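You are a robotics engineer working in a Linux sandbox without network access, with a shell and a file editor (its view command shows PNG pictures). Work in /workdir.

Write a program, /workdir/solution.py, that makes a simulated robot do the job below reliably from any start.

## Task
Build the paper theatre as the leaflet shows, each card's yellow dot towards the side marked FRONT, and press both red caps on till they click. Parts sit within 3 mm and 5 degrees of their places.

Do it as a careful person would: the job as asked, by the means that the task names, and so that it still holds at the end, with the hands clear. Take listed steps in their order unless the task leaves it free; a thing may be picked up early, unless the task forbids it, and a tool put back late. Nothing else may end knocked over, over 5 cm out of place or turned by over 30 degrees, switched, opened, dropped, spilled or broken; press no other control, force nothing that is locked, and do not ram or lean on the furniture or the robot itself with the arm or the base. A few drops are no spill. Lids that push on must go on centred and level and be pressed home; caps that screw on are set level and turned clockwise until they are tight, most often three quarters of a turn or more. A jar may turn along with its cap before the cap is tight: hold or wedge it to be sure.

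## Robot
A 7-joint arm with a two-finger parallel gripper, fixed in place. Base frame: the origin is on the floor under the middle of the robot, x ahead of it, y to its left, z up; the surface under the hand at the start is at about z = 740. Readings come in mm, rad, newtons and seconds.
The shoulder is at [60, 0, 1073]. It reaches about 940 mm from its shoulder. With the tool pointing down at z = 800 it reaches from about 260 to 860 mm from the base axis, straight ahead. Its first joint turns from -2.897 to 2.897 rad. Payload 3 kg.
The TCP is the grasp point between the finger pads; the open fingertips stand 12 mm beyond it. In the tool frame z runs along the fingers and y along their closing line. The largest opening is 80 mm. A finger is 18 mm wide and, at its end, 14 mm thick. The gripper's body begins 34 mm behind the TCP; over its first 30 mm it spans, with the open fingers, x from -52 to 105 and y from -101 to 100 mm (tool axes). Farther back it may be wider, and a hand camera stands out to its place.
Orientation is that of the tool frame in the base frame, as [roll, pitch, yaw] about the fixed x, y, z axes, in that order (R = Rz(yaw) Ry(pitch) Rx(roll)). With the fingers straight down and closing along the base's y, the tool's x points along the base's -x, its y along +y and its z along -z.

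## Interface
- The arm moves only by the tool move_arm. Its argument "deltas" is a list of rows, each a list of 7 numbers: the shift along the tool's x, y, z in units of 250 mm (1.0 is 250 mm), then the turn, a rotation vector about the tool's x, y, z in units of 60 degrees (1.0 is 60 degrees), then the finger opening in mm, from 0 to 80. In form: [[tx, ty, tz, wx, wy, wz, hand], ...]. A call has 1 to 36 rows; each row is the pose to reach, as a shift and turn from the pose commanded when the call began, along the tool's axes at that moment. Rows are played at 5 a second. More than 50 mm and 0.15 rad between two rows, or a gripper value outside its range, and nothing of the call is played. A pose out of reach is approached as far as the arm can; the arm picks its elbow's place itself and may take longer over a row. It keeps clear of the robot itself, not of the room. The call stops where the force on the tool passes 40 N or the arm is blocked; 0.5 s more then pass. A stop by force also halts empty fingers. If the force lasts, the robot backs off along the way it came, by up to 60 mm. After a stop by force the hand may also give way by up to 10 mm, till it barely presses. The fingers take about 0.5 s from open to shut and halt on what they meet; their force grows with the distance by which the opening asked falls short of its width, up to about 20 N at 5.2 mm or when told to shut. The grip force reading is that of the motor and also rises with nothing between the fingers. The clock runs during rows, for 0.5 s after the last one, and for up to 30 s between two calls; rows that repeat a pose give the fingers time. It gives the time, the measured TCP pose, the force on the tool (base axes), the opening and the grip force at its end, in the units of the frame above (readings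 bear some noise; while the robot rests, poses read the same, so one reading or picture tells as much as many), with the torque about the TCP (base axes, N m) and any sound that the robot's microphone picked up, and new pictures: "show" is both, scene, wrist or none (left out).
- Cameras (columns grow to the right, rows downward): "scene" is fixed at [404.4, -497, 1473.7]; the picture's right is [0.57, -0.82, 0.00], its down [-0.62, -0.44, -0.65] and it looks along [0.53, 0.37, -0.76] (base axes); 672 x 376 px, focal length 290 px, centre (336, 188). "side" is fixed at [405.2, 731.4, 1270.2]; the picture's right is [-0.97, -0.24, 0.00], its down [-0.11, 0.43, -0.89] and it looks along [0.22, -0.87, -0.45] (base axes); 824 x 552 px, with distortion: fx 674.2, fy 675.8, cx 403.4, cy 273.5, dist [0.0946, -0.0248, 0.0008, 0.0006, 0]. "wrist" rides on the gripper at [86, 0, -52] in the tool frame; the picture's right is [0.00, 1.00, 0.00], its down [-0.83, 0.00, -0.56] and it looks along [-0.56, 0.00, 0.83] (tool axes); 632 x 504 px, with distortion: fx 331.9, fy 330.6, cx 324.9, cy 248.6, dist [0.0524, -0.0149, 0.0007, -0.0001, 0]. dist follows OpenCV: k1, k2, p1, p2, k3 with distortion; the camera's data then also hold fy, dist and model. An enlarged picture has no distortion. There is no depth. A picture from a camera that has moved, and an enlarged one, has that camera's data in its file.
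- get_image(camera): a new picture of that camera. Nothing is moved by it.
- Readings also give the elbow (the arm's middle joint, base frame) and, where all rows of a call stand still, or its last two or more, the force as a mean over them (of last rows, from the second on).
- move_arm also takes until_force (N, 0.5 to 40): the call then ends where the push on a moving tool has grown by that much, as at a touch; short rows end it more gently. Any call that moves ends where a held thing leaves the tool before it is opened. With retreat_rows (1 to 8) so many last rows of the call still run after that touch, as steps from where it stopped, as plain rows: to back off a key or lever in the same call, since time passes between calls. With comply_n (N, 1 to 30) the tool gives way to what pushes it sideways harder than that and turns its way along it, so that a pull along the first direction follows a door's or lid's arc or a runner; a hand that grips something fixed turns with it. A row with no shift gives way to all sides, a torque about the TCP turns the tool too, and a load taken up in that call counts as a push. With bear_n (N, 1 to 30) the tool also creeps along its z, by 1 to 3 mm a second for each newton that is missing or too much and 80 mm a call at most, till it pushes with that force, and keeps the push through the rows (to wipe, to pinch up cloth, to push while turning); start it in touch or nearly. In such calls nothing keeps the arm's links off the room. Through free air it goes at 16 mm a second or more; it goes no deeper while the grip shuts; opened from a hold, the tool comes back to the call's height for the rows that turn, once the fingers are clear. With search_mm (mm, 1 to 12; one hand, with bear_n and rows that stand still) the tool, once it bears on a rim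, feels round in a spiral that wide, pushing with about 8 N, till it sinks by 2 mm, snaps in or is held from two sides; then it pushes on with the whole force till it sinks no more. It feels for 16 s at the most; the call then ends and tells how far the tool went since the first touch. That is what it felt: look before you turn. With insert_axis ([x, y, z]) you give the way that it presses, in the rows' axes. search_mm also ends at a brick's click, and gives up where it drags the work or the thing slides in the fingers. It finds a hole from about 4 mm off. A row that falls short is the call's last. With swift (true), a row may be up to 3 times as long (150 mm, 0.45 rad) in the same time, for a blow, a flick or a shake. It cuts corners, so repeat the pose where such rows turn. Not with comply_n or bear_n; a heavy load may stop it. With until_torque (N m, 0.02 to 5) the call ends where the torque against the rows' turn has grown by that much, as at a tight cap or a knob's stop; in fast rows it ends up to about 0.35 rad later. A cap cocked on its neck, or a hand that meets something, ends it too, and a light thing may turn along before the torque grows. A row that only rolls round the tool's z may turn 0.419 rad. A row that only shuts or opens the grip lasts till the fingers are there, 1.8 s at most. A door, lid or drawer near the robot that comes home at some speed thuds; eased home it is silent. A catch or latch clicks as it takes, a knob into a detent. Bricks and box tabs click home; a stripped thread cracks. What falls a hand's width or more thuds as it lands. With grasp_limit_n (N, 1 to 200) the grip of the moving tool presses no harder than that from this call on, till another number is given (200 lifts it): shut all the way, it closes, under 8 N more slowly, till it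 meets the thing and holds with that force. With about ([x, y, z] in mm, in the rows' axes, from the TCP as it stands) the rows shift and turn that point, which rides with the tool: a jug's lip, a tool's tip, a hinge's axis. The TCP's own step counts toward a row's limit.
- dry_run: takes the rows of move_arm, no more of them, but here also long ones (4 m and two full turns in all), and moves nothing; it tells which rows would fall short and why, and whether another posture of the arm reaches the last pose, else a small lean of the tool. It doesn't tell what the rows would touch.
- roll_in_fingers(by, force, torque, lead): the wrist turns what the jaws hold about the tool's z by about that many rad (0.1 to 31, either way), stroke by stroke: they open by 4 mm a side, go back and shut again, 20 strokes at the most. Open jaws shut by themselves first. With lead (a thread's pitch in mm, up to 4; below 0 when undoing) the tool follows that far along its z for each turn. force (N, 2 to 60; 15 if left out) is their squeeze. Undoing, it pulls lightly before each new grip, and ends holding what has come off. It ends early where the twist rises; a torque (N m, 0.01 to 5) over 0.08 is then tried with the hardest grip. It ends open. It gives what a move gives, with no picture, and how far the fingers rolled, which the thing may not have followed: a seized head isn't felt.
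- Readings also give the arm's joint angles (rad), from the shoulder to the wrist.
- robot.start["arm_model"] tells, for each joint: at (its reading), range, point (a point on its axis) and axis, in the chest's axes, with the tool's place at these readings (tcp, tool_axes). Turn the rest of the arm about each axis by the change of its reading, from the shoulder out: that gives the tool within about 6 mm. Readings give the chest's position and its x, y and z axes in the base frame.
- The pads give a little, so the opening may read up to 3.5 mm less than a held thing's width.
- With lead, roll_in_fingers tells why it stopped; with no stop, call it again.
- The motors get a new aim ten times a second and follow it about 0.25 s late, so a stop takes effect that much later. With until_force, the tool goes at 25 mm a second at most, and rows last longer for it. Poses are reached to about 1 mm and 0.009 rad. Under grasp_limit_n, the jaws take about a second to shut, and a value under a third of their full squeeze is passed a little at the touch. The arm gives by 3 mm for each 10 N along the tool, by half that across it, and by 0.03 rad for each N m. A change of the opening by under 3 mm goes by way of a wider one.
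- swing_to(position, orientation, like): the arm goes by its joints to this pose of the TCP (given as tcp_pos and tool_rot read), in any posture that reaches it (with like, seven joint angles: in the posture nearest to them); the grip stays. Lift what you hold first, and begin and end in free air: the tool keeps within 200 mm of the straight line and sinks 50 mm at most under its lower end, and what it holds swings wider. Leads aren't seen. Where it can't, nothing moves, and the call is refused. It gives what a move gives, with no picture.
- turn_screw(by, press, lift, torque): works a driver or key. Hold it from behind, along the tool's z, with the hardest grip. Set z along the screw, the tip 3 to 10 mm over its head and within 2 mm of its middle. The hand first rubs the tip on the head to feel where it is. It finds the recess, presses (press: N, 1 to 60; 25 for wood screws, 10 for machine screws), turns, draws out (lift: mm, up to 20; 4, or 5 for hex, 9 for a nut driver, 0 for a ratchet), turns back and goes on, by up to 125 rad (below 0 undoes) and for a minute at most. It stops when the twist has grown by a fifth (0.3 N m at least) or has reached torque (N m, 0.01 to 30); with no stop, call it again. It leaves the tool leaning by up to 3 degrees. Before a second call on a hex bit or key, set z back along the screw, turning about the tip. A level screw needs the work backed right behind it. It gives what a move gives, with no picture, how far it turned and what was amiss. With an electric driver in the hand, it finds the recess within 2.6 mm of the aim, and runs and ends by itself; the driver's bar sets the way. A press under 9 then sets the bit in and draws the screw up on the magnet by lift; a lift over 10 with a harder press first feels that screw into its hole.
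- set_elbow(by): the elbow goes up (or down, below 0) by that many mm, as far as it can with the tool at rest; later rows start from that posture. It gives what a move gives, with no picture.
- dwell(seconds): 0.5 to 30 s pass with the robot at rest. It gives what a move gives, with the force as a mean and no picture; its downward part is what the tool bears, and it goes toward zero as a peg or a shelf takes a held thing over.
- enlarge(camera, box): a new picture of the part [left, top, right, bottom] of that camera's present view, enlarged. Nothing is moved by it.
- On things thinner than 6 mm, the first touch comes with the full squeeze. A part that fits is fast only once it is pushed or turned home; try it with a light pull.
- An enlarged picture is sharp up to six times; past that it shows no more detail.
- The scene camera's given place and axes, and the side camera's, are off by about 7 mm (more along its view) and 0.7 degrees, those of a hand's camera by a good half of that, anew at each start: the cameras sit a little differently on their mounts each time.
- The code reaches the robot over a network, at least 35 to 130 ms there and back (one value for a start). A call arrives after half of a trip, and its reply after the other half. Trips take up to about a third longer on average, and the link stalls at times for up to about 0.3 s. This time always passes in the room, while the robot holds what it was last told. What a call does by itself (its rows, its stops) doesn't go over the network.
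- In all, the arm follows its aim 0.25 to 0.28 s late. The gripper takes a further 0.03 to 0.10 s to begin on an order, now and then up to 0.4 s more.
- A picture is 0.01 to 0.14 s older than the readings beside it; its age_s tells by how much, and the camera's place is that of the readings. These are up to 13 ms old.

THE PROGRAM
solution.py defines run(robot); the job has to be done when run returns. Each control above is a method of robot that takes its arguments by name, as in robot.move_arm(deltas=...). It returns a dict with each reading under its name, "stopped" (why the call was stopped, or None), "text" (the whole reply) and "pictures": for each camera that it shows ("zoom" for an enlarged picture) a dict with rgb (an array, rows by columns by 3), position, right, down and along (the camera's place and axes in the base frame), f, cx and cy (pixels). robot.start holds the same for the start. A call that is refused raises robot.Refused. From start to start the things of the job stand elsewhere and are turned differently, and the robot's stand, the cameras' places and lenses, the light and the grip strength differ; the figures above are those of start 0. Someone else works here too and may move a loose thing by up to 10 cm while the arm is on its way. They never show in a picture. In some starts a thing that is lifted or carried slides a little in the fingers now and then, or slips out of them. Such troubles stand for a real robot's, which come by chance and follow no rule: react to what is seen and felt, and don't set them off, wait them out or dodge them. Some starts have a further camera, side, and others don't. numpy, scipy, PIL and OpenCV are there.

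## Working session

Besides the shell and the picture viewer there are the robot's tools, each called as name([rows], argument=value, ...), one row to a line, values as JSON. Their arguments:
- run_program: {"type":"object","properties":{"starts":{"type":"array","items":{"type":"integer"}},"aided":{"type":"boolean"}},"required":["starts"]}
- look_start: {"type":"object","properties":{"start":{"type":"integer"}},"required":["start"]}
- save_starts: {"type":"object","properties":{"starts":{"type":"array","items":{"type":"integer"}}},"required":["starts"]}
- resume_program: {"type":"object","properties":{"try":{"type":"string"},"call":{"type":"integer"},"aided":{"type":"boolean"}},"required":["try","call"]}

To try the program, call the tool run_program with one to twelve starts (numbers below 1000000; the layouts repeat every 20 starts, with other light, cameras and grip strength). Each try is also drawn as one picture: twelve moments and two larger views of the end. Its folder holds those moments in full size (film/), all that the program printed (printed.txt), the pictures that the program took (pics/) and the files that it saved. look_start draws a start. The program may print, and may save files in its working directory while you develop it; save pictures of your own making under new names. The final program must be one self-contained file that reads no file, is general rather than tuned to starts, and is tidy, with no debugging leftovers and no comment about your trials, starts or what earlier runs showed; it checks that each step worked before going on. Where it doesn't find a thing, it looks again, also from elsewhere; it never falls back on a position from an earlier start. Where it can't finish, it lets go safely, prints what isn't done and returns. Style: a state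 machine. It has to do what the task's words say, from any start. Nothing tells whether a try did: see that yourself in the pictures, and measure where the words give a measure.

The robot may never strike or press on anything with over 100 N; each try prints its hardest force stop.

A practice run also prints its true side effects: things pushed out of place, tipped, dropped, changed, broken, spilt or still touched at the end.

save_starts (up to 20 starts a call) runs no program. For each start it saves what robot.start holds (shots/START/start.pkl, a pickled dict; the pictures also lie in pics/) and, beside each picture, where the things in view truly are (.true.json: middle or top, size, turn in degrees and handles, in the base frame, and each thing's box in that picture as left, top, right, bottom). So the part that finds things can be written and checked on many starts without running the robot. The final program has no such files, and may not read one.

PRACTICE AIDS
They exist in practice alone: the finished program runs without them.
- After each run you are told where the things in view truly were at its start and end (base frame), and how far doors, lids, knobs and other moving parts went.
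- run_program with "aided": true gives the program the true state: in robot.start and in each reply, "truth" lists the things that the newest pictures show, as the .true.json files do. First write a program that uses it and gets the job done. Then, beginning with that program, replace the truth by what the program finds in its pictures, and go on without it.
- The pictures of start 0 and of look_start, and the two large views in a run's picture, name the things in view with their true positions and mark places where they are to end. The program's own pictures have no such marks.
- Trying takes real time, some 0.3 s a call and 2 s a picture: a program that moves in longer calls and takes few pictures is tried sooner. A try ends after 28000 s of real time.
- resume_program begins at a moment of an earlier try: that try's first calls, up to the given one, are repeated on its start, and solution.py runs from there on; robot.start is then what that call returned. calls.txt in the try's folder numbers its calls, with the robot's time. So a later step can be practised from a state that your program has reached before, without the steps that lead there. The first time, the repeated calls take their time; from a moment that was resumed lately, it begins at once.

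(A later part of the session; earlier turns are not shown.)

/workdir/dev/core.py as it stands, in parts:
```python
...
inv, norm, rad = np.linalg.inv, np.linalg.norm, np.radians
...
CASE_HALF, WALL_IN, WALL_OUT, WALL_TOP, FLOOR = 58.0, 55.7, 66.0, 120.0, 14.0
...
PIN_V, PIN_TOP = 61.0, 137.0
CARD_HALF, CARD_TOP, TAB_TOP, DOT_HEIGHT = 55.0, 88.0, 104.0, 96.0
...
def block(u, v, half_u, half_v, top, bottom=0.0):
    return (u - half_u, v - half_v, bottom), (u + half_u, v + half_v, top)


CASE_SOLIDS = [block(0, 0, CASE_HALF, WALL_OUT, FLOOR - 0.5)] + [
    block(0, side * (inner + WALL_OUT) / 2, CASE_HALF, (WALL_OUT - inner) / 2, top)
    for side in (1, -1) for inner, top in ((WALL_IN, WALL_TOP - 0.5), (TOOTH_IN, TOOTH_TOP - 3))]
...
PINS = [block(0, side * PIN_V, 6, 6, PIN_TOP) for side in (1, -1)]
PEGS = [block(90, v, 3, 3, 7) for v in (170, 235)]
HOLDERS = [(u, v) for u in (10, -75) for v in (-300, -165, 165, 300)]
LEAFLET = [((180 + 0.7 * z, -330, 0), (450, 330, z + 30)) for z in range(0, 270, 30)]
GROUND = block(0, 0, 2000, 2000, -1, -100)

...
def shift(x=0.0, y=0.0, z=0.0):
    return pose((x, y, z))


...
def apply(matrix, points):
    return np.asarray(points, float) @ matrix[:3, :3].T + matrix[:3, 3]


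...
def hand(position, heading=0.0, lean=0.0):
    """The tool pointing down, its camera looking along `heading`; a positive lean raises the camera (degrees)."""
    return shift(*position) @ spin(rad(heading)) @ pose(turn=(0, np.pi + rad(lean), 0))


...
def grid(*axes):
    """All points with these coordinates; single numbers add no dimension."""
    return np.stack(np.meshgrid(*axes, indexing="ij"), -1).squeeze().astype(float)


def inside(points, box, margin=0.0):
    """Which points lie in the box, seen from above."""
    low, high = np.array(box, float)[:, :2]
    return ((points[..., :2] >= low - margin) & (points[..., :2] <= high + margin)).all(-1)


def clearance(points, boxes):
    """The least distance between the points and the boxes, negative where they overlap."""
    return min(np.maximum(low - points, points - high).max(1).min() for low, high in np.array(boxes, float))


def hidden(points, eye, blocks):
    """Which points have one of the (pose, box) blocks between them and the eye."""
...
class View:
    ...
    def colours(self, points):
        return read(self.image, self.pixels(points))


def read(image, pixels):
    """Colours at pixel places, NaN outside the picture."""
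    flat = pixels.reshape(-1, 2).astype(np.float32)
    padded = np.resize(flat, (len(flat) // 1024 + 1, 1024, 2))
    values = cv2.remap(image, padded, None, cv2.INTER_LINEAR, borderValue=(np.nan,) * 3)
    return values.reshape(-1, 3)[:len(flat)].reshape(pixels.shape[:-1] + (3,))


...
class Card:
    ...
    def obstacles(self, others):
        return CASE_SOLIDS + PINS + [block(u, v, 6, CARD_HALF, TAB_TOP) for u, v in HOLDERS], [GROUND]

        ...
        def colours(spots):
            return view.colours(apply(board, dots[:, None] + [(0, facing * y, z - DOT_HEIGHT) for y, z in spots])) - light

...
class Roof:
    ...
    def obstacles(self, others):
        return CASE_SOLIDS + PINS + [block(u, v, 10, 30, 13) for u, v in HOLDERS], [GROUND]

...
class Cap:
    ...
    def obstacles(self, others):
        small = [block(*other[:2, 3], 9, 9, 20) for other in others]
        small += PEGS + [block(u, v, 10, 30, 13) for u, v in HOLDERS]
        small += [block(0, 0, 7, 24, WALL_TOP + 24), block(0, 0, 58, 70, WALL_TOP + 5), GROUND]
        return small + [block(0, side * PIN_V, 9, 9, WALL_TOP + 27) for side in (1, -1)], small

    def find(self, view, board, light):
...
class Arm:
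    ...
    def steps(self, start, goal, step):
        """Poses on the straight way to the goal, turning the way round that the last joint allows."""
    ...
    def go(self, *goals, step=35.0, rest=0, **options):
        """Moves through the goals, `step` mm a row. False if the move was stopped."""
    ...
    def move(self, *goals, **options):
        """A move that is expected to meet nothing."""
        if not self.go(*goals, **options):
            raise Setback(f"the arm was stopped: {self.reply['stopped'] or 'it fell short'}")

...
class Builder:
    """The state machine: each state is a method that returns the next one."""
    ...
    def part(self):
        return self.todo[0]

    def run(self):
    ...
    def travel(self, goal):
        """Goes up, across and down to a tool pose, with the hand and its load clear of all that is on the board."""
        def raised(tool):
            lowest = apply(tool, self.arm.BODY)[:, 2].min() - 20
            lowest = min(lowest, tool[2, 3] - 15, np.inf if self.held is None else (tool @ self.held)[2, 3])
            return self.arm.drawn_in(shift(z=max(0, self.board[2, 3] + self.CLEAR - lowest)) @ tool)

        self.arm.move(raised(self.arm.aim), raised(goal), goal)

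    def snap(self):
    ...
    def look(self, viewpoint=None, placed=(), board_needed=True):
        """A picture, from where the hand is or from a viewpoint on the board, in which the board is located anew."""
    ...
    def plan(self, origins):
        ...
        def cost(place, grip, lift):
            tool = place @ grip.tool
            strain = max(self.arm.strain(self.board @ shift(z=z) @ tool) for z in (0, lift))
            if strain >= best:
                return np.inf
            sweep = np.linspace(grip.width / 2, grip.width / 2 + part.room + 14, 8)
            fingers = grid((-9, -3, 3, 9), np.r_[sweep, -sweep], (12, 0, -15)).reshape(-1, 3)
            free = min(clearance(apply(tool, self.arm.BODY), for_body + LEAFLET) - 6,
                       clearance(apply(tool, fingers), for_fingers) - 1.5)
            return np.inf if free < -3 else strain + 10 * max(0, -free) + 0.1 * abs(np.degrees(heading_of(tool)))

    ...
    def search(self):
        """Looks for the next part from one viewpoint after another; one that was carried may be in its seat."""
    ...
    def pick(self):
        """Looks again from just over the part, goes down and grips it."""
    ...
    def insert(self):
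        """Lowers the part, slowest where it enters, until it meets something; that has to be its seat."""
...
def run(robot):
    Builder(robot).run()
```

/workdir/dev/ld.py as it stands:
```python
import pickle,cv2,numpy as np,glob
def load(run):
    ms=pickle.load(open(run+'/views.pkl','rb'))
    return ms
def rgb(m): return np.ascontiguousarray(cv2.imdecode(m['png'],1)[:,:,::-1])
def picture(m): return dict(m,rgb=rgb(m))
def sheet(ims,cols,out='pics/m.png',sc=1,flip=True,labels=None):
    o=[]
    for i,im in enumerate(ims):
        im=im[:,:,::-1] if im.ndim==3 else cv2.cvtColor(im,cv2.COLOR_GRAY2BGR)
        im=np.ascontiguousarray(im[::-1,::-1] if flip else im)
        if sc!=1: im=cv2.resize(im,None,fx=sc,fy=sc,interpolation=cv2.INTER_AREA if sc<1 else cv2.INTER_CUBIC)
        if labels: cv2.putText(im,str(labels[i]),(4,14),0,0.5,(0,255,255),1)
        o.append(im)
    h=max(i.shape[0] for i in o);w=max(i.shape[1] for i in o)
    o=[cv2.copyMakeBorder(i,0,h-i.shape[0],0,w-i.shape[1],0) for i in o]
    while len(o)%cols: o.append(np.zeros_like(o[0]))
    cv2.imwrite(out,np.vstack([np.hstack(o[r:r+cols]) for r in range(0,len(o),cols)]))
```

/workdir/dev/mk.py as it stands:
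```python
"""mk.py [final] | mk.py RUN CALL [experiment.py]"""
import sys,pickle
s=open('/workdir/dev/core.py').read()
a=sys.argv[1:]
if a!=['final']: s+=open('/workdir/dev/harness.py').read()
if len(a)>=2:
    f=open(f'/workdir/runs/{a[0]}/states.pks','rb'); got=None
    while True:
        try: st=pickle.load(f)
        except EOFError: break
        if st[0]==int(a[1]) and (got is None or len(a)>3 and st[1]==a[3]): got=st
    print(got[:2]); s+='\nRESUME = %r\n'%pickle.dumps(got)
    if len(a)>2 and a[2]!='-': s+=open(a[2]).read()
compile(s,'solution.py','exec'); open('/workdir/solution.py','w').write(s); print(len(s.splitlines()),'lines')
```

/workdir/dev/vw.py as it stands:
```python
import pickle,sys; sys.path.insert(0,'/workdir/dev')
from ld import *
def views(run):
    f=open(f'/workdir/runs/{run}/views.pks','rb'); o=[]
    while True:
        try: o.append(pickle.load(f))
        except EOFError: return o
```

```bash
cd /workdir && cat > dev/e_drop.py <<'EOF'

def experiment(b):
    a = b.arm
    for h in (20, 30, 40, 60, 80, 50, 70, 100):
        a.go(shift(z=18) @ a.aim, step=4)
        a.go(shift(z=h - 18) @ a.aim, step=20)
        a.opening = 20.0
        a.go(shift(z=30) @ a.aim, step=15)
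        b.held = None; b.carried = False
        a.go(rest=5)
        view = b.look(hand((-130, 200 * np.sign(b.origin[1, 3]), 230), 0, -8))
        t = [x for x in _last["truth"] if b.part.name in x["name"]]
        print(h, [(apply(inv(b.board), x["centre"]).round(0).tolist(), x["tilt"]) for x in t])
        if any(x["tilt"] > 20 for x in t): return
        b.search(); b.pick()
EOF
python dev/mk.py 034_start136 $(grep -B1 "== carry night sky" runs/034_start136/log.txt | head -1 | awk '{print $2}') dev/e_drop.py
```

```text
(20, 'carry')
1133 lines
```

resume_program(try="runs/034_start136", call=20, aided=true)

```text
start 136: the program ran to its end; ended at 96 s after 33 calls; force stops 0; side effects: none; picture: runs/036_start136/film.png
truly, at the start (base frame, mm): window card middle [636.0, 170.0, 801.0], turned -90.0 degrees; fence card middle [553.0, 35.0, 801.0], turned -90.0 degrees; fir tree card middle [553.0, -295.0, 801.0], turned -90.0 degrees; cottage card middle [638.0, -295.0, 801.0], turned -90.0 degrees; snow hill card middle [553.0, 170.0, 801.0], turned -90.0 degrees; mountain card middle [638.0, 35.0, 801.0], turned -90.0 degrees; cloud card middle [553.0, -430.0, 801.0], turned -90.0 degrees; night sky card middle [638.0, -430.0, 801.0], turned -90.0 degrees; theatre roof middle [730.0, -330.0, 761.0], turned -90.0 degrees; pin cap middle [718.0, 105.0, 759.0], turned 90.0 degrees; pin cap middle [732.0, 65.0, 759.0], turned 100.0 degrees
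truly, at the end (base frame, mm): window card middle [636.0, 170.0, 801.0], turned -90.0 degrees; fence card middle [553.0, 35.0, 801.0], turned -90.0 degrees; fir tree card middle [553.0, -295.0, 801.0], turned -90.0 degrees; cottage card middle [638.0, -295.0, 801.0], turned -90.0 degrees; snow hill card middle [553.0, 170.0, 801.0], turned -90.0 degrees; mountain card middle [638.0, 35.0, 801.0], turned -90.0 degrees; cloud card middle [553.0, -430.0, 801.0], turned -90.0 degrees; night sky card middle [693.0, -434.0, 759.0], turned -88.0 degrees; theatre roof middle [730.0, -330.0, 761.0], turned -90.0 degrees; pin cap middle [718.0, 105.0, 759.0], turned 90.0 degrees; pin cap middle [732.0, 65.0, 759.0], turned 100.0 degrees; theatre case middle [628.0, -130.0, 817.0], turned -90.0 degrees; paper theatre board middle [658.0, -130.0, 751.0], turned -90.0 degrees
20 [([9.0, -300.0, 52.0], 0)]
30 [([10.0, -301.0, 52.0], 0)]
40 [([65.0, -304.0, 10.0], 97)]
```

```bash
cd /workdir && python - <<'EOF'
import sys; sys.path.insert(0,'dev')
from vw import *
a=views('034_start136'); b=views('034_start134'); c=views('036_start136')
sheet([rgb(a[0]),rgb(b[0]),rgb(a[5]),rgb(c[-1])],2)
EOF
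```

```text
(no output)
```

View /workdir/pics/m.png

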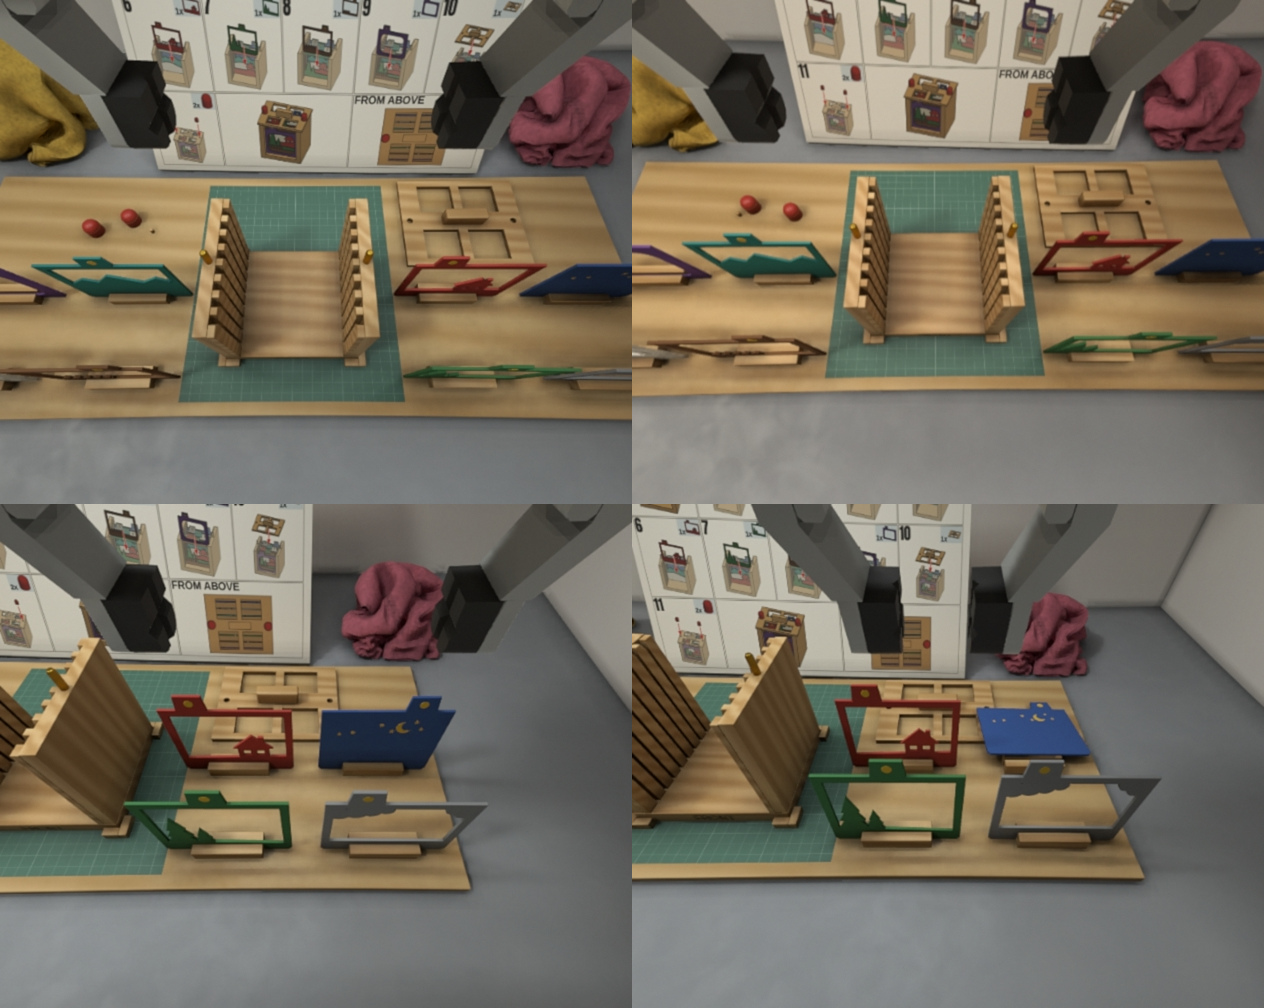

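```bash
cd /workdir && python - <<'EOF'
import pickle
f=open('runs/021_start14/states.pks','rb')
while True:
    try: s=pickle.load(f)
    except EOFError: break
    if s[0]>170: print(s[0],s[1],list(s[2]) if s[0]<176 else '', list(s[3]) if s[0]<176 else '')
EOF
awk 'length>120{print FILENAME": "FNR": "length}' dev/core.py
```

```text
171 align ['mount', 'board', 'case', 'wood', 'origin', 'held', 'seat', 'setbacks', 'grip', 'ndone'] ['opening', 'sounds', 'aim', 'doubt']
173 insert ['mount', 'board', 'case', 'wood', 'origin', 'held', 'seat', 'setbacks', 'grip', 'ndone'] ['opening', 'sounds', 'aim', 'doubt']
177 release  
179 check  
181 search  
183 pick  
186 search  
189 pick  
189 search  
191 pick  
191 give_up  
dev/core.py: 268: 122
dev/core.py: 351: 121
dev/core.py: 486: 122
dev/core.py: 680: 125
dev/core.py: 681: 121
dev/core.py: 725: 127
```

```bash
cd /workdir
cat > dev/e_old.py <<'EOF'

def experiment(b):
    view = b.look(b.OVERVIEW)
    places = grid(np.arange(-90, 150, 5), np.arange(-105, 106, 5), 0)
    places = apply(b.board, places[~inside(places, CASE_SOLIDS[0], 15)])
    b.light = np.nanmedian(view.colours(places[~hidden(places, view.camera[:3, 3], [(b.board, block(0, 0, CASE_HALF, WALL_OUT, WALL_TOP))])]), 0)
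    first = Builder.find_board
    def once(self):
        Builder.find_board = first
        return self.search
    Builder.find_board = once
    b.run()
EOF
python dev/mk.py 021_start14 186 dev/e_old.py
```

```text
(186, 'search')
1130 lines
```

resume_program(try="runs/021_start14", call=186)

```text
start 14: the program ran to its end; ended at 533 s after 52 calls; force stops 0; side effects: none; picture: runs/037_start14/film.png
truly, at the start (base frame, mm): window card middle [436.0, 605.0, 801.0], turned -45.0 degrees; fence card middle [472.0, 451.0, 801.0], turned -45.0 degrees; fir tree card middle [706.0, 218.0, 801.0], turned -45.0 degrees; cottage card middle [766.0, 278.0, 801.0], turned -45.0 degrees; snow hill card middle [377.0, 547.0, 801.0], turned -45.0 degrees; mountain card middle [532.0, 511.0, 801.0], turned -45.0 degrees; cloud card middle [801.0, 122.0, 801.0], turned -45.0 degrees; night sky card middle [861.0, 182.0, 801.0], turned -45.0 degrees; theatre roof middle [856.0, 318.0, 761.0], turned -45.0 degrees; pin cap middle [556.0, 614.0, 759.0], turned 171.0 degrees; pin cap middle [585.0, 571.0, 759.0], turned 135.0 degrees; theatre case middle [642.0, 387.0, 817.0], turned -45.0 degrees; paper theatre board middle [663.0, 409.0, 751.0], turned -45.0 degrees
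truly, at the end (base frame, mm): window card middle [610.0, 355.0, 815.0], turned -45.0 degrees; fence card middle [619.0, 365.0, 815.0], turned -45.0 degrees; fir tree card middle [629.0, 373.0, 815.0], turned -45.0 degrees; cottage card middle [638.0, 383.0, 815.0], turned -45.0 degrees; snow hill card middle [647.0, 392.0, 815.0], turned -45.0 degrees; mountain card middle [657.0, 401.0, 815.0], turned -45.0 degrees; cloud card middle [665.0, 411.0, 815.0], turned -45.0 degrees; night sky card middle [674.0, 420.0, 815.0], turned -45.0 degrees; theatre roof middle [912.0, 238.0, 761.0], turned -45.0 degrees; pin cap middle [557.0, 614.0, 759.0], turned 171.0 degrees; pin cap middle [586.0, 571.0, 759.0], turned 135.0 degrees; pink long-sleeved baby top middle [1081.0, 315.0, 766.0], its own corners (two of the hem, then the upper outer ends) [[1063.0, 238.0, 744.0], [1015.0, 291.0, 742.0], [1038.0, 343.0, 774.0], [1058.0, 352.0, 756.0]], the middle of its top edge [1060.0, 361.0, 751.0], 17% lying open; theatre case middle [642.0, 388.0, 817.0], turned -45.0 degrees; paper theatre board middle [663.0, 409.0, 751.0], turned -45.0 degrees; paper theatre leaflet middle [879.0, 570.0, 873.0], turned -47.0 degrees
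roof: the fingers met something on the way down
roof: the fingers met something on the way down
roof: the fingers met something on the way down
roof: the fingers met something on the way down
roof: the fingers met something on the way down
roof: the fingers met something on the way down
roof: the fingers met something on the way down
roof: the fingers met something on the way down
not done: roof, left cap, right cap
```

```bash
cd /workdir && sed -n 1,50p runs/037_start14/log.txt | cut -c1-220; ls runs/037_start14/film; python - <<'EOF'
import sys; sys.path.insert(0,'dev')
from vw import *
a=views('037_start14')
sheet([rgb(a[1]),rgb(a[2])],2)
EOF
```

```text
    go [-30.7   0.2 288.7] err [ 0.4  0.2  1.4 -0.1 -0.   0.1] gap 70.0 0.1 F [0.4, -0.1, 0.4] j7 -0.16 
   #0 board [ 0.  -1.8  1.2 -0.  -0.   0.1] support 0.87
      case [ 0.1 -0.   0.1] support 0.83
   call 189
== search roof t 424.4 cpu 0
    go [  16.3 -179.8  220.9] err [-1.1 -0.1 -1.   0.2  0.2 -0.1] gap 79.7 0.0 F [0.0, -0.2, 0.8] j7 -0.41 
   #1 board [-0.1  0.1  0.1 -0.   0.   0. ] support 0.70
      case [-0.1  0.   0.2] support 0.60
      shape support 0.75
      confirm [  84.8 -296.8    0.5   -0.1   -0.2   -0.3] 
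      find [  84.8 -296.8    0.5   -0.1   -0.2   -0.3] 
  plan 1 (array([  84.8, -296.8,    0.5,   -0.1,   -0.2,   -0.3]), 0, -48, 0)
   call 191
== pick roof t 427.4 cpu 1
    go [  77.8 -297.9   69.9] err [-0.8 -1.2 -1.5  0.1  0.1 -0.1] gap 69.9 0.0 F [-0.6, 0.0, -0.1] j7 -1.09 
   #2 board [ 0.2 -0.1  0.1 -0.  -0.   0. ] support 0.17
      shape support 0.81
      confirm [  84.4 -296.3    0.2   -0.    -0.2   -0.3] 
    go [  76.7 -295.5   38.3] err [-4.6  0.8 -5.9  0.1  0.3 -0.1] gap 69.9 0.1 F [-1.9, -0.4, 1.1] j7 -1.11 stopped in row 11: the force on the tool changed by as much 
    go [  77.4 -294.5   81.1] err [ 1.1  1.   2.1  0.  -0.1  0. ] gap 69.9 0.1 F [-0.4, 0.3, 0.8] j7 -1.08 
  !! RETRY roof the fingers met something on the way down
   call 195
== search roof t 437.1 cpu 1
    go [  14.7 -182.2  221.8] err [ 0.6 -2.6 -1.9 -0.1 -0.3 -0.1] gap 79.8 0.0 F [0.3, -0.1, -0.6] j7 -0.41 
   #3 board [ 0.   0.3  0.2 -0.  -0.  -0. ] support 0.69
      case [-0.1 -0.   0.2] support 0.60
      shape support 0.74
      confirm [  84.8 -296.8    0.4   -0.1   -0.2   -0.3] 
      find [  84.8 -296.8    0.4   -0.1   -0.2   -0.3] 
  plan 1 (array([  84.8, -296.8,    0.4,   -0.1,   -0.2,   -0.3]), 0, -48, 0)
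   call 197
== pick roof t 441.1 cpu 2
    go [  77.8 -297.    67.7] err [ 0.7 -0.3 -0.2 -0.1 -0.1  0.1] gap 69.7 0.1 F [-0.2, 0.1, 0.2] j7 -1.09 
   #4 board [ 0.2 -0.1  0.1 -0.  -0.   0. ] support 0.03
      shape support 0.78
      confirm [  84.4 -296.7    0.2   -0.1   -0.2   -0.3] 
    go [  78.1 -297.6   38.1] err [-5.6 -1.  -4.7 -0.1  0.   0.1] gap 69.7 0.1 F [-0.5, -0.9, 0.5] j7 -1.10 stopped in row 11: the force on the tool changed by as much 
    go [  77.2 -296.2   81.5] err [ 1.8  1.4  0.4  0.  -0.1 -0. ] gap 69.7 0.1 F [0.0, -0.6, 1.1] j7 -1.07 
  !! RETRY roof the fingers met something on the way down
   call 201
== search roof t 450.6 cpu 2
    go [  17.9 -181.9  222.3] err [-2.7 -2.2 -2.4  0.2 -0.1 -0.1] gap 79.8 0.0 F [0.7, 0.3, 0.1] j7 -0.40 
   #5 board [ 0.2  0.2 -0.   0.  -0.   0. ] support 0.69
      case [-0.2 -0.   0.2] support 0.58
      shape support 0.75
      confirm [  84.8 -296.8    0.3   -0.1   -0.2   -0.3] 
      find [  84.8 -296.8    0.3   -0.1   -0.2   -0.3] 
  plan 1 (array([  84.8, -296.8,    0.3,   -0.1,   -0.2,   -0.3]), 0, -48, 0)
   call 203
== pick roof t 454.5 cpu 3
00_404s.png
01_427s.png
02_427s.png
03_451s.png
04_451s.png
05_476s.png
06_476s.png
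07_503s.png
08_503s.png
09_529s.png
10_529s.png
11_533s.png
```

View /workdir/runs/037_start14/film.png

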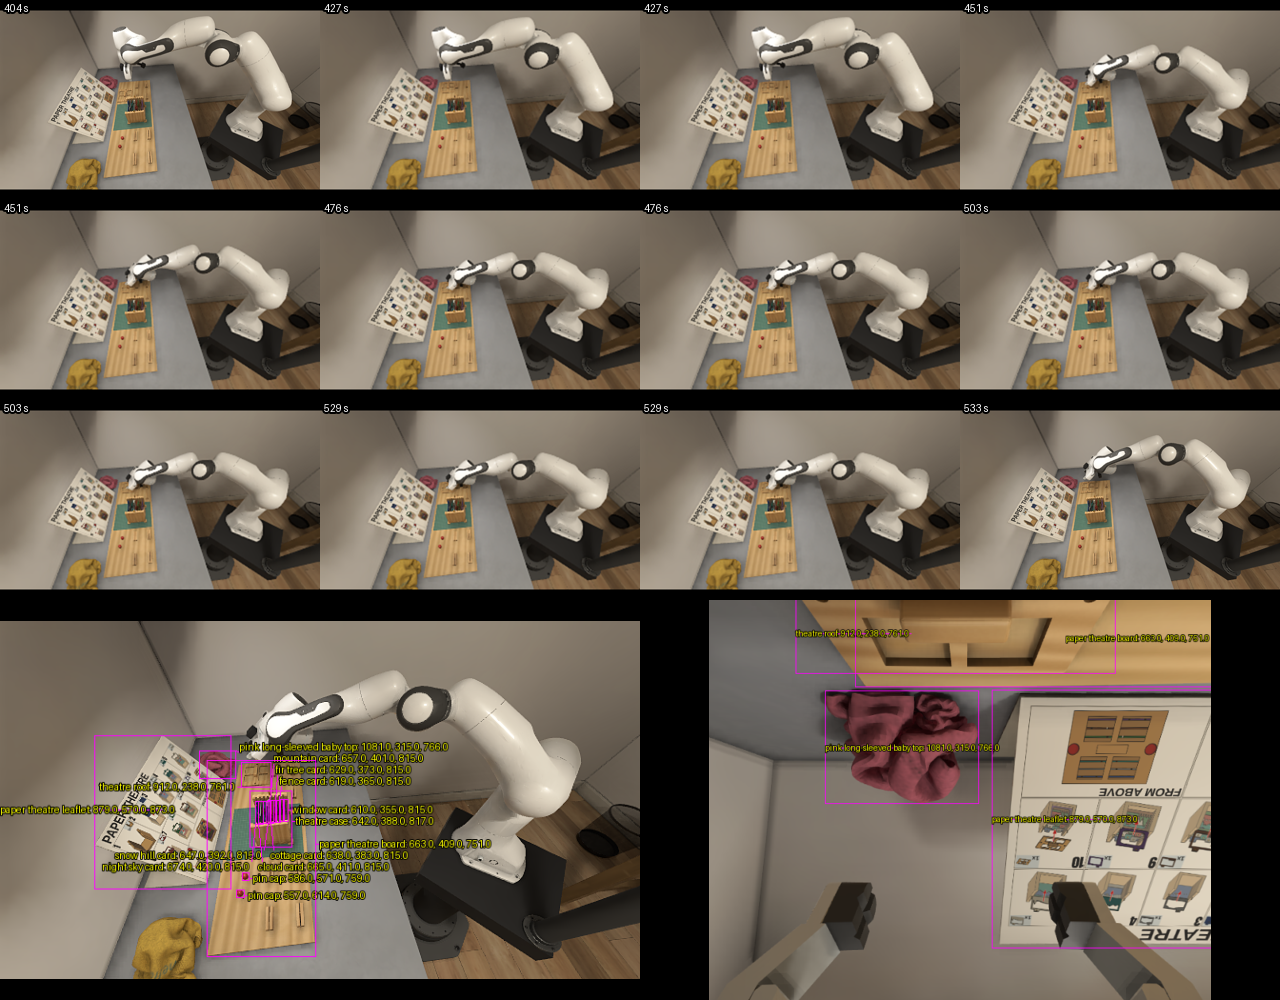

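```bash
cd /workdir && python - <<'EOF'
import re
s=open('dev/core.py').read()
def rep(a,b,n=1):
    global s
    assert s.count(a)==n,(a,s.count(a)); s=s.replace(a,b)
rep("""GROUND = block(0, 0, 2000, 2000, -1, -100)""","""GROUND = [block(0, 0, 2000, 2000, -1, -1000)]""")
rep("""        return CASE_SOLIDS + PINS + [block(u, v, 6, CARD_HALF, TAB_TOP) for u, v in HOLDERS], [GROUND]""",
    """        return CASE_SOLIDS + PINS + [block(u, v, 6, CARD_HALF, TAB_TOP) for u, v in HOLDERS], []""")
rep("""        return CASE_SOLIDS + PINS + [block(u, v, 10, 30, 13) for u, v in HOLDERS], [GROUND]""",
    """        return CASE_SOLIDS + PINS + HOLDER_SOLIDS, []""")
rep("""        small = [block(*other[:2, 3], 9, 9, 20) for other in others]
        small += PEGS + [block(u, v, 10, 30, 13) for u, v in HOLDERS]
        small += [block(0, 0, 7, 24, WALL_TOP + 24), block(0, 0, 58, 70, WALL_TOP + 5), GROUND]
        return small + [block(0, side * PIN_V, 9, 9, WALL_TOP + 27) for side in (1, -1)], small
""","""        solids = [block(*other[:2, 3], 9, 9, 20) for other in others] + PEGS + HOLDER_SOLIDS
        solids += [block(0, 0, 7, 24, WALL_TOP + 24), block(0, 0, 58, 70, WALL_TOP + 5)]
        return solids + [block(0, side * PIN_V, 9, 9, WALL_TOP + 27) for side in (1, -1)], solids
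""")
rep("""HOLDERS = [(u, v) for u in (10, -75) for v in (-300, -165, 165, 300)]
""","""HOLDERS = [(u, v) for u in (10, -75) for v in (-300, -165, 165, 300)]
HOLDER_SOLIDS = [block(u, v, 10, 30, 13) for u, v in HOLDERS]
""")
rep("""for_body + LEAFLET) - 6,""","""for_body + GROUND + LEAFLET) - 6,""")
rep("""clearance(apply(tool, fingers), for_fingers) - 1.5)""","""clearance(apply(tool, fingers), for_fingers + GROUND) - 1.5)""")
open('dev/core.py','w').write(s)
EOF
cat dev/t_cover.py
```

```text
from lay import *
import time
for n in map(int,sys.argv[1:]):
    r,B,_=layout(n); b=Builder(r); b.board=B; parts=b.todo[:]
    print('layout',n,'(rows u 160..-10, columns v 345..85 | roof rows u 112..78, v -300..-160)'); t0=time.time()
    for i,u in enumerate(range(160,-11,-14)):
        line=''
        b.todo=parts[9:]; p=b.part
        for v in range(345,80,-13):
            p.others=[B@shift(90,235)] if norm((u-90,v-235))>20 else []
            blocked=clearance(np.array([[u,v,5.]]),PEGS+[block(a,c,10,30,13) for a,c in HOLDERS]+[block(0,0,70,75,100)])<9
            if blocked: line+=' '; continue
            g=b.grip if b.plan([shift(u,v)]) else None; line+='X' if g is None else str(int(abs(np.degrees(np.arcsin(g.tool[2,0])))//10))
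        line+='   | '
        b.todo=parts[8:]
        if i<5:
          for v in range(-150,-301,-15):
            g=b.grip if b.plan([shift(112-8*i,v)]) else None; line+='X' if g is None else str(int(abs(np.degrees(np.arcsin(g.tool[2,0])))//10))
        print(line)
    print(time.time()-t0)
```

```bash
cd /workdir/dev && python t_cover.py 14 17 0; cd .. && python dev/mk.py 021_start14 186 dev/e_old.py
```

```text
layout 14 (rows u 160..-10, columns v 345..85 | roof rows u 112..78, v -300..-160)
333333322222222222XXX   | XX334444XXX
222222222222222211XXX   | XX2334444XX
222221111111111120XXX   | XX22334444X
111111111110000011XXX   | XX22223344X
11110000000000002000X   | 23222223344
00000000  000  000002   | 
000000000000000000234   | 
0000000000000000002XX   | 
0000000000000000102XX   | 
00000000000000XX202XX   | 
0      0000      02XX   | 
0      0000      12XX   | 
0      0000      12XX   | 
23.76161503791809
layout 17 (rows u 160..-10, columns v 345..85 | roof rows u 112..78, v -300..-160)
XXXXXXXXX444444442XXX   | 00111111122
XXXXXXX4444444422XXXX   | 00000111111
XXXX4444433322222XXXX   | 00000000111
X44444333222222111XXX   | 00000000001
4444333222222131404XX   | 00000000000
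44332222  111  1234XX   | 
332222211111000000234   | 
2222211110000000002XX   | 
2211111000000000002XX   | 
11111000000000XX202XX   | 
1      0000      02XX   | 
1      0000      12XX   | 
0      0000      12XX   | 
27.109630823135376
layout 0 (rows u 160..-10, columns v 345..85 | roof rows u 112..78, v -300..-160)
222222222222222222XXX   | 00000000000
00000000000000000000X   | 00000000000
000000000000000000000   | 00000000000
000000000000000000000   | 00000000000
000000000000000000001   | 11000000000
00000000  000  000002   | 
000000000000000000114   | 
0000000000000000002XX   | 
0000000000000000102XX   | 
0000000000000044202XX   | 
0      0000      02XX   | 
0      0000      12XX   | 
0      0000      12XX   | 
23.36621403694153
(186, 'search')
1130 lines
```

resume_program(try="runs/021_start14", call=186)

```text
start 14: the program ran to its end; ended at 606 s after 84 calls; force stops 0; side effects: none; picture: runs/038_start14/film.png
truly, at the start (base frame, mm): window card middle [436.0, 605.0, 801.0], turned -45.0 degrees; fence card middle [472.0, 451.0, 801.0], turned -45.0 degrees; fir tree card middle [706.0, 218.0, 801.0], turned -45.0 degrees; cottage card middle [766.0, 278.0, 801.0], turned -45.0 degrees; snow hill card middle [377.0, 547.0, 801.0], turned -45.0 degrees; mountain card middle [532.0, 511.0, 801.0], turned -45.0 degrees; cloud card middle [801.0, 122.0, 801.0], turned -45.0 degrees; night sky card middle [861.0, 182.0, 801.0], turned -45.0 degrees; theatre roof middle [856.0, 318.0, 761.0], turned -45.0 degrees; pin cap middle [556.0, 614.0, 759.0], turned 171.0 degrees; pin cap middle [585.0, 571.0, 759.0], turned 135.0 degrees; theatre case middle [642.0, 387.0, 817.0], turned -45.0 degrees; paper theatre board middle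 [663.0, 409.0, 751.0], turned -45.0 degrees
truly, at the end (base frame, mm): window card middle [610.0, 355.0, 815.0], turned -45.0 degrees; fence card middle [619.0, 365.0, 815.0], turned -45.0 degrees; fir tree card middle [629.0, 373.0, 815.0], turned -45.0 degrees; cottage card middle [638.0, 383.0, 815.0], turned -45.0 degrees; snow hill card middle [647.0, 392.0, 815.0], turned -45.0 degrees; mountain card middle [656.0, 401.0, 815.0], turned -45.0 degrees; cloud card middle [665.0, 411.0, 815.0], turned -45.0 degrees; night sky card middle [674.0, 420.0, 815.0], turned -45.0 degrees; theatre roof middle [912.0, 238.0, 761.0], turned -45.0 degrees; pin cap middle [557.0, 614.0, 759.0], turned 171.0 degrees; pin cap middle [585.0, 571.0, 759.0], turned 135.0 degrees; theatre case middle [642.0, 388.0, 817.0], turned -45.0 degrees; paper theatre board middle [663.0, 409.0, 751.0], turned -45.0 degrees; pink long-sleeved baby top middle [1081.0, 315.0, 766.0], its own corners (two of the hem, then the upper outer ends) [[1063.0, 238.0, 744.0], [1015.0, 291.0, 742.0], [1038.0, 343.0, 774.0], [1058.0, 352.0, 756.0]], the middle of its top edge [1060.0, 361.0, 751.0], 17% lying open; paper theatre leaflet middle [879.0, 570.0, 873.0], turned -47.0 degrees
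roof: the arm was stopped: it fell short
roof: the arm was stopped: it fell short
roof: the arm was stopped: it fell short
roof: the arm was stopped: it fell short
roof: the arm was stopped: it fell short
roof: the arm was stopped: it fell short
roof: the arm was stopped: it fell short
roof: the arm was stopped: it fell short
not done: roof, left cap, right cap
```

```bash
cd /workdir && sed -n 10,22p runs/038_start14/log.txt | cut -c1-250; python - <<'EOF'
import pickle
d=pickle.load(open('shots/14/start.pkl','rb'))
for j in d['arm_model']['joints']: print(j)
print({k:v for k,v in d['arm_model'].items() if k!='joints'})
print(d['chest position'])
EOF
```

```text
      confirm [  84.8 -296.8    0.5   -0.1   -0.2   -0.3] 
      find [  84.8 -296.8    0.5   -0.1   -0.2   -0.3] 
  plan 1 False
    go [ 59.6 200.8 222.1] err [ 0.4  0.8 -2.1  0.2  0.1 -0.1] gap 79.7 0.1 F [-0.7, 0.8, 0.4] j7 0.13 
   #2 board [-0.1 -0.6  0.  -0.  -0.   0. ] support 0.89
      case [-0.1  0.  -0. ] support 0.76
      shape support 0.13
      confirm None 
      find
    go [ -36.9 -269.4  219.2] err [-0.1 -0.4  0.7  0.1  0.1 -0. ] gap 79.7 0.1 F [0.4, -0.5, 0.3] j7 -0.55 
   #3 board [-0.3  0.8 -0.1  0.   0.  -0. ] support 0.91
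      case [ 0. -0.  0.] support 0.57
      shape support 0.69Traceback (most recent call last):
  File "<stdin>", line 3, in <module>
KeyError: 'joints'
```

```bash
cd /workdir && grep -n -m1 -B22 -A3 RETRY runs/038_start14/log.txt | cut -c1-220; python - <<'EOF'
import pickle
d=pickle.load(open('shots/14/start.pkl','rb'))
print(d['arm_model'])
print(d['chest position'])
EOF
```

```text
7-   #1 board [-0.1  0.1  0.1 -0.   0.   0. ] support 0.70
8-      case [-0.1  0.   0.2] support 0.60
9-      shape support 0.75
10-      confirm [  84.8 -296.8    0.5   -0.1   -0.2   -0.3] 
11-      find [  84.8 -296.8    0.5   -0.1   -0.2   -0.3] 
12-  plan 1 False
13-    go [ 59.6 200.8 222.1] err [ 0.4  0.8 -2.1  0.2  0.1 -0.1] gap 79.7 0.1 F [-0.7, 0.8, 0.4] j7 0.13 
14-   #2 board [-0.1 -0.6  0.  -0.  -0.   0. ] support 0.89
15-      case [-0.1  0.  -0. ] support 0.76
16-      shape support 0.13
17-      confirm None 
18-      find
19-    go [ -36.9 -269.4  219.2] err [-0.1 -0.4  0.7  0.1  0.1 -0. ] gap 79.7 0.1 F [0.4, -0.5, 0.3] j7 -0.55 
20-   #3 board [-0.3  0.8 -0.1  0.   0.  -0. ] support 0.91
21-      case [ 0. -0.  0.] support 0.57
22-      shape support 0.69
23-      confirm [  84.6 -296.8    0.7   -0.1   -0.1   -0.2] 
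24-      find [  84.6 -296.8    0.7   -0.1   -0.1   -0.2] 
25-  plan 1 (array([  84.6, -296.8,    0.7,   -0.1,   -0.1,   -0.2]), 180, 40, 180)
26-   call 195
27-== pick roof t 437.7 cpu 3
28-    go [  -9.1 -275.7  211. ] err [  23.9  -20.5 -166.1  -56.6  -15.3  119.7] gap 70.0 0.0 F [0.9, 0.1, -0.1] j7 -1.33 
29:  !! RETRY roof the arm was stopped: it fell short
30-   call 196
31-== find_board roof t 441.2 cpu 3
32-    go [ -49.  -250.   289.6] err [-1.2 -0.   0.2  0.1 -0.   0.1] gap 70.0 0.2 F [-0.3, 0.8, 0.0] j7 -1.29 
{'at': [0.44192, -0.34348, 0.00436, 2.44486, 0.00157, 1.04039, 0.44523], 'range': [[-2.86234, 2.86234], [-1.72788, 1.72788], [-2.86234, 2.86234], [0.10472, 3.03687], [-2.86234, 2.86234], [-0.57596, 3.12414], [-3.64774, 2.07694]], 'point': [[60.0, 0.0, 0.0], [60.0, 0.0, 0.0], [-36.2, -45.5, 297.5], [33.9, -12.0, 325.3], [370.4, 148.8, 202.2], [370.4, 148.8, 202.2], [449.8, 186.7, 95.2]], 'axis': [[0.0, 0.0, 1.0], [-0.4277, 0.9039, 0.0], [-0.3044, -0.144, 0.9416], [-0.4314, 0.9021, -0.0015], [0.7784, 0.3715, -0.506], [-0.4307, 0.9025, -0.0001], [-0.0002, -0.0002, -1.0]], 'slides': [False, False, False, False, False, False, False], 'tcp': [449.8, 186.7, -4.8], 'tool_axes': [[-1.0, 0.0, 0.0002], [0.0, 1.0, -0.0002], [-0.0002, -0.0002, -1.0]]}
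[0.1, 0.1, 1072.9]
```

```bash
cd /workdir && python - <<'EOF'
s=open('dev/core.py').read()
def rep(a,b,n=1):
    global s
    assert s.count(a)==n,(a,s.count(a)); s=s.replace(a,b)
rep("""        self.arm.move(raised(self.arm.aim), raised(goal), goal)
""","""        start = raised(self.arm.aim)
        self.arm.move(start, *map(self.arm.drawn_in, self.arm.steps(start, raised(goal), 34)), goal)
""")
open('dev/core.py','w').write(s)
EOF
python dev/mk.py 021_start14 186 dev/e_old.py
```

```text
(186, 'search')
1131 lines
```

resume_program(try="runs/021_start14", call=186)

```text
start 14: the program ran to its end; ended at 581 s after 82 calls; force stops 0; side effects: none; picture: runs/039_start14/film.png
truly, at the start (base frame, mm): window card middle [436.0, 605.0, 801.0], turned -45.0 degrees; fence card middle [472.0, 451.0, 801.0], turned -45.0 degrees; fir tree card middle [706.0, 218.0, 801.0], turned -45.0 degrees; cottage card middle [766.0, 278.0, 801.0], turned -45.0 degrees; snow hill card middle [377.0, 547.0, 801.0], turned -45.0 degrees; mountain card middle [532.0, 511.0, 801.0], turned -45.0 degrees; cloud card middle [801.0, 122.0, 801.0], turned -45.0 degrees; night sky card middle [861.0, 182.0, 801.0], turned -45.0 degrees; theatre roof middle [856.0, 318.0, 761.0], turned -45.0 degrees; pin cap middle [556.0, 614.0, 759.0], turned 171.0 degrees; pin cap middle [585.0, 571.0, 759.0], turned 135.0 degrees; theatre case middle [642.0, 387.0, 817.0], turned -45.0 degrees; paper theatre board middle [663.0, 409.0, 751.0], turned -45.0 degrees
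truly, at the end (base frame, mm): window card middle [610.0, 355.0, 815.0], turned -45.0 degrees; fence card middle [619.0, 364.0, 815.0], turned -45.0 degrees; fir tree card middle [629.0, 373.0, 815.0], turned -45.0 degrees; cottage card middle [638.0, 382.0, 815.0], turned -45.0 degrees; snow hill card middle [647.0, 391.0, 815.0], turned -45.0 degrees; mountain card middle [657.0, 400.0, 815.0], turned -45.0 degrees; cloud card middle [665.0, 410.0, 815.0], turned -45.0 degrees; night sky card middle [675.0, 419.0, 815.0], turned -45.0 degrees; theatre roof middle [642.0, 387.0, 881.0], turned -45.0 degrees; pin cap middle [685.0, 344.0, 886.0], turned 172.0 degrees; pin cap middle [599.0, 430.0, 886.0], turned 134.0 degrees; theatre case middle [642.0, 387.0, 817.0], turned -45.0 degrees; paper theatre board middle [663.0, 409.0, 751.0], turned -45.0 degrees; paper theatre leaflet middle [879.0, 570.0, 873.0], turned -47.0 degrees
the theatre is built
```

```bash
cd /workdir && sed -n 25,60p runs/039_start14/log.txt | cut -c1-200
```

```text
  plan 1 False
    go [ 61.3 330.  219.3] err [-1.3 -0.   0.7  0.   0.1 -0. ] gap 79.7 0.1 F [1.0, 0.0, 0.4] j7 0.30 
   #4 board [ 0.3 -0.9  0.1 -0.  -0.   0. ] support 1.00
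      case [0. 0. 0.] support 0.00
      shape support 0.15
      confirm None 
      find
    go [ -57.6 -199.4  280.9] err [-2.4  0.6 -0.9 -0.   0.1  0. ] gap 79.7 0.0 F [-1.1, 0.7, 0.7] j7 -0.48 
   #5 board [-0.   0.8  0.2  0.  -0.  -0. ] support 0.69
      case [-0.  -0.1  0.2] support 0.50
      shape support 0.63
      confirm [  84.8 -296.7    0.4   -0.1   -0.2   -0.2] 
      find [  84.8 -296.7    0.4   -0.1   -0.2   -0.2] 
  plan 1 False
    go [-60.1 200.6 278.7] err [ 0.1  0.6  1.3 -0.  -0.  -0. ] gap 79.7 0.1 F [-0.4, 0.6, 0.4] j7 0.15 
   #6 board [ 0.3 -0.6  0.  -0.1  0.  -0. ] support 0.69
      case [ 0.1 -0.   0.1] support 0.52
      shape support 0.20
      confirm None 
      find
    go [ -78.5 -315.8  280. ] err [-0.2  0.2 -0.  -0.1 -0.1 -0. ] gap 79.7 0.0 F [-0.7, 1.0, 0.2] j7 -0.65 
   #7 board [-0.5  0.8 -0.1  0.  -0.   0. ] support 0.74
      case [-0.1 -0.2  0. ] support 0.45
      shape support 0.69
      confirm [  84.5 -296.8    0.7    0.1   -0.1   -0.3] 
      find [  84.5 -296.8    0.7    0.1   -0.1   -0.3] 
  plan 1 (array([  84.5, -296.8,    0.7,    0.1,   -0.1,   -0.3]), 180, 40, 180)
   call 203
== pick roof t 461.5 cpu 7
    go [  77.5 -297.4   68.4] err [-1.6  0.7 -1.   0.1  0.1  0.1] gap 69.9 0.0 F [0.5, 0.5, 0.9] j7 -3.66 
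   #8 board [ 0.2  0.2  0.   0.  -0.  -0.1] support 0.73
      case [-0. -0.  0.] support 0.00
      shape support 0.76
      confirm [  85.4 -297.     0.3    0.    -0.1   -0.3] 
    go [  79.1 -296.5   31.7] err [-0.7 -0.5 -1.2  0.2  0.  -0. ] gap 69.9 0.0 F [0.0, 0.5, 0.3] j7 -3.66 
    go [  78.  -296.1   27.5] err [ 0.9 -0.9 -4.8 -0.2 -0.1  0.1] gap 69.9 0.0 F [0.1, -0.1, 0.7] j7 -3.65 
```

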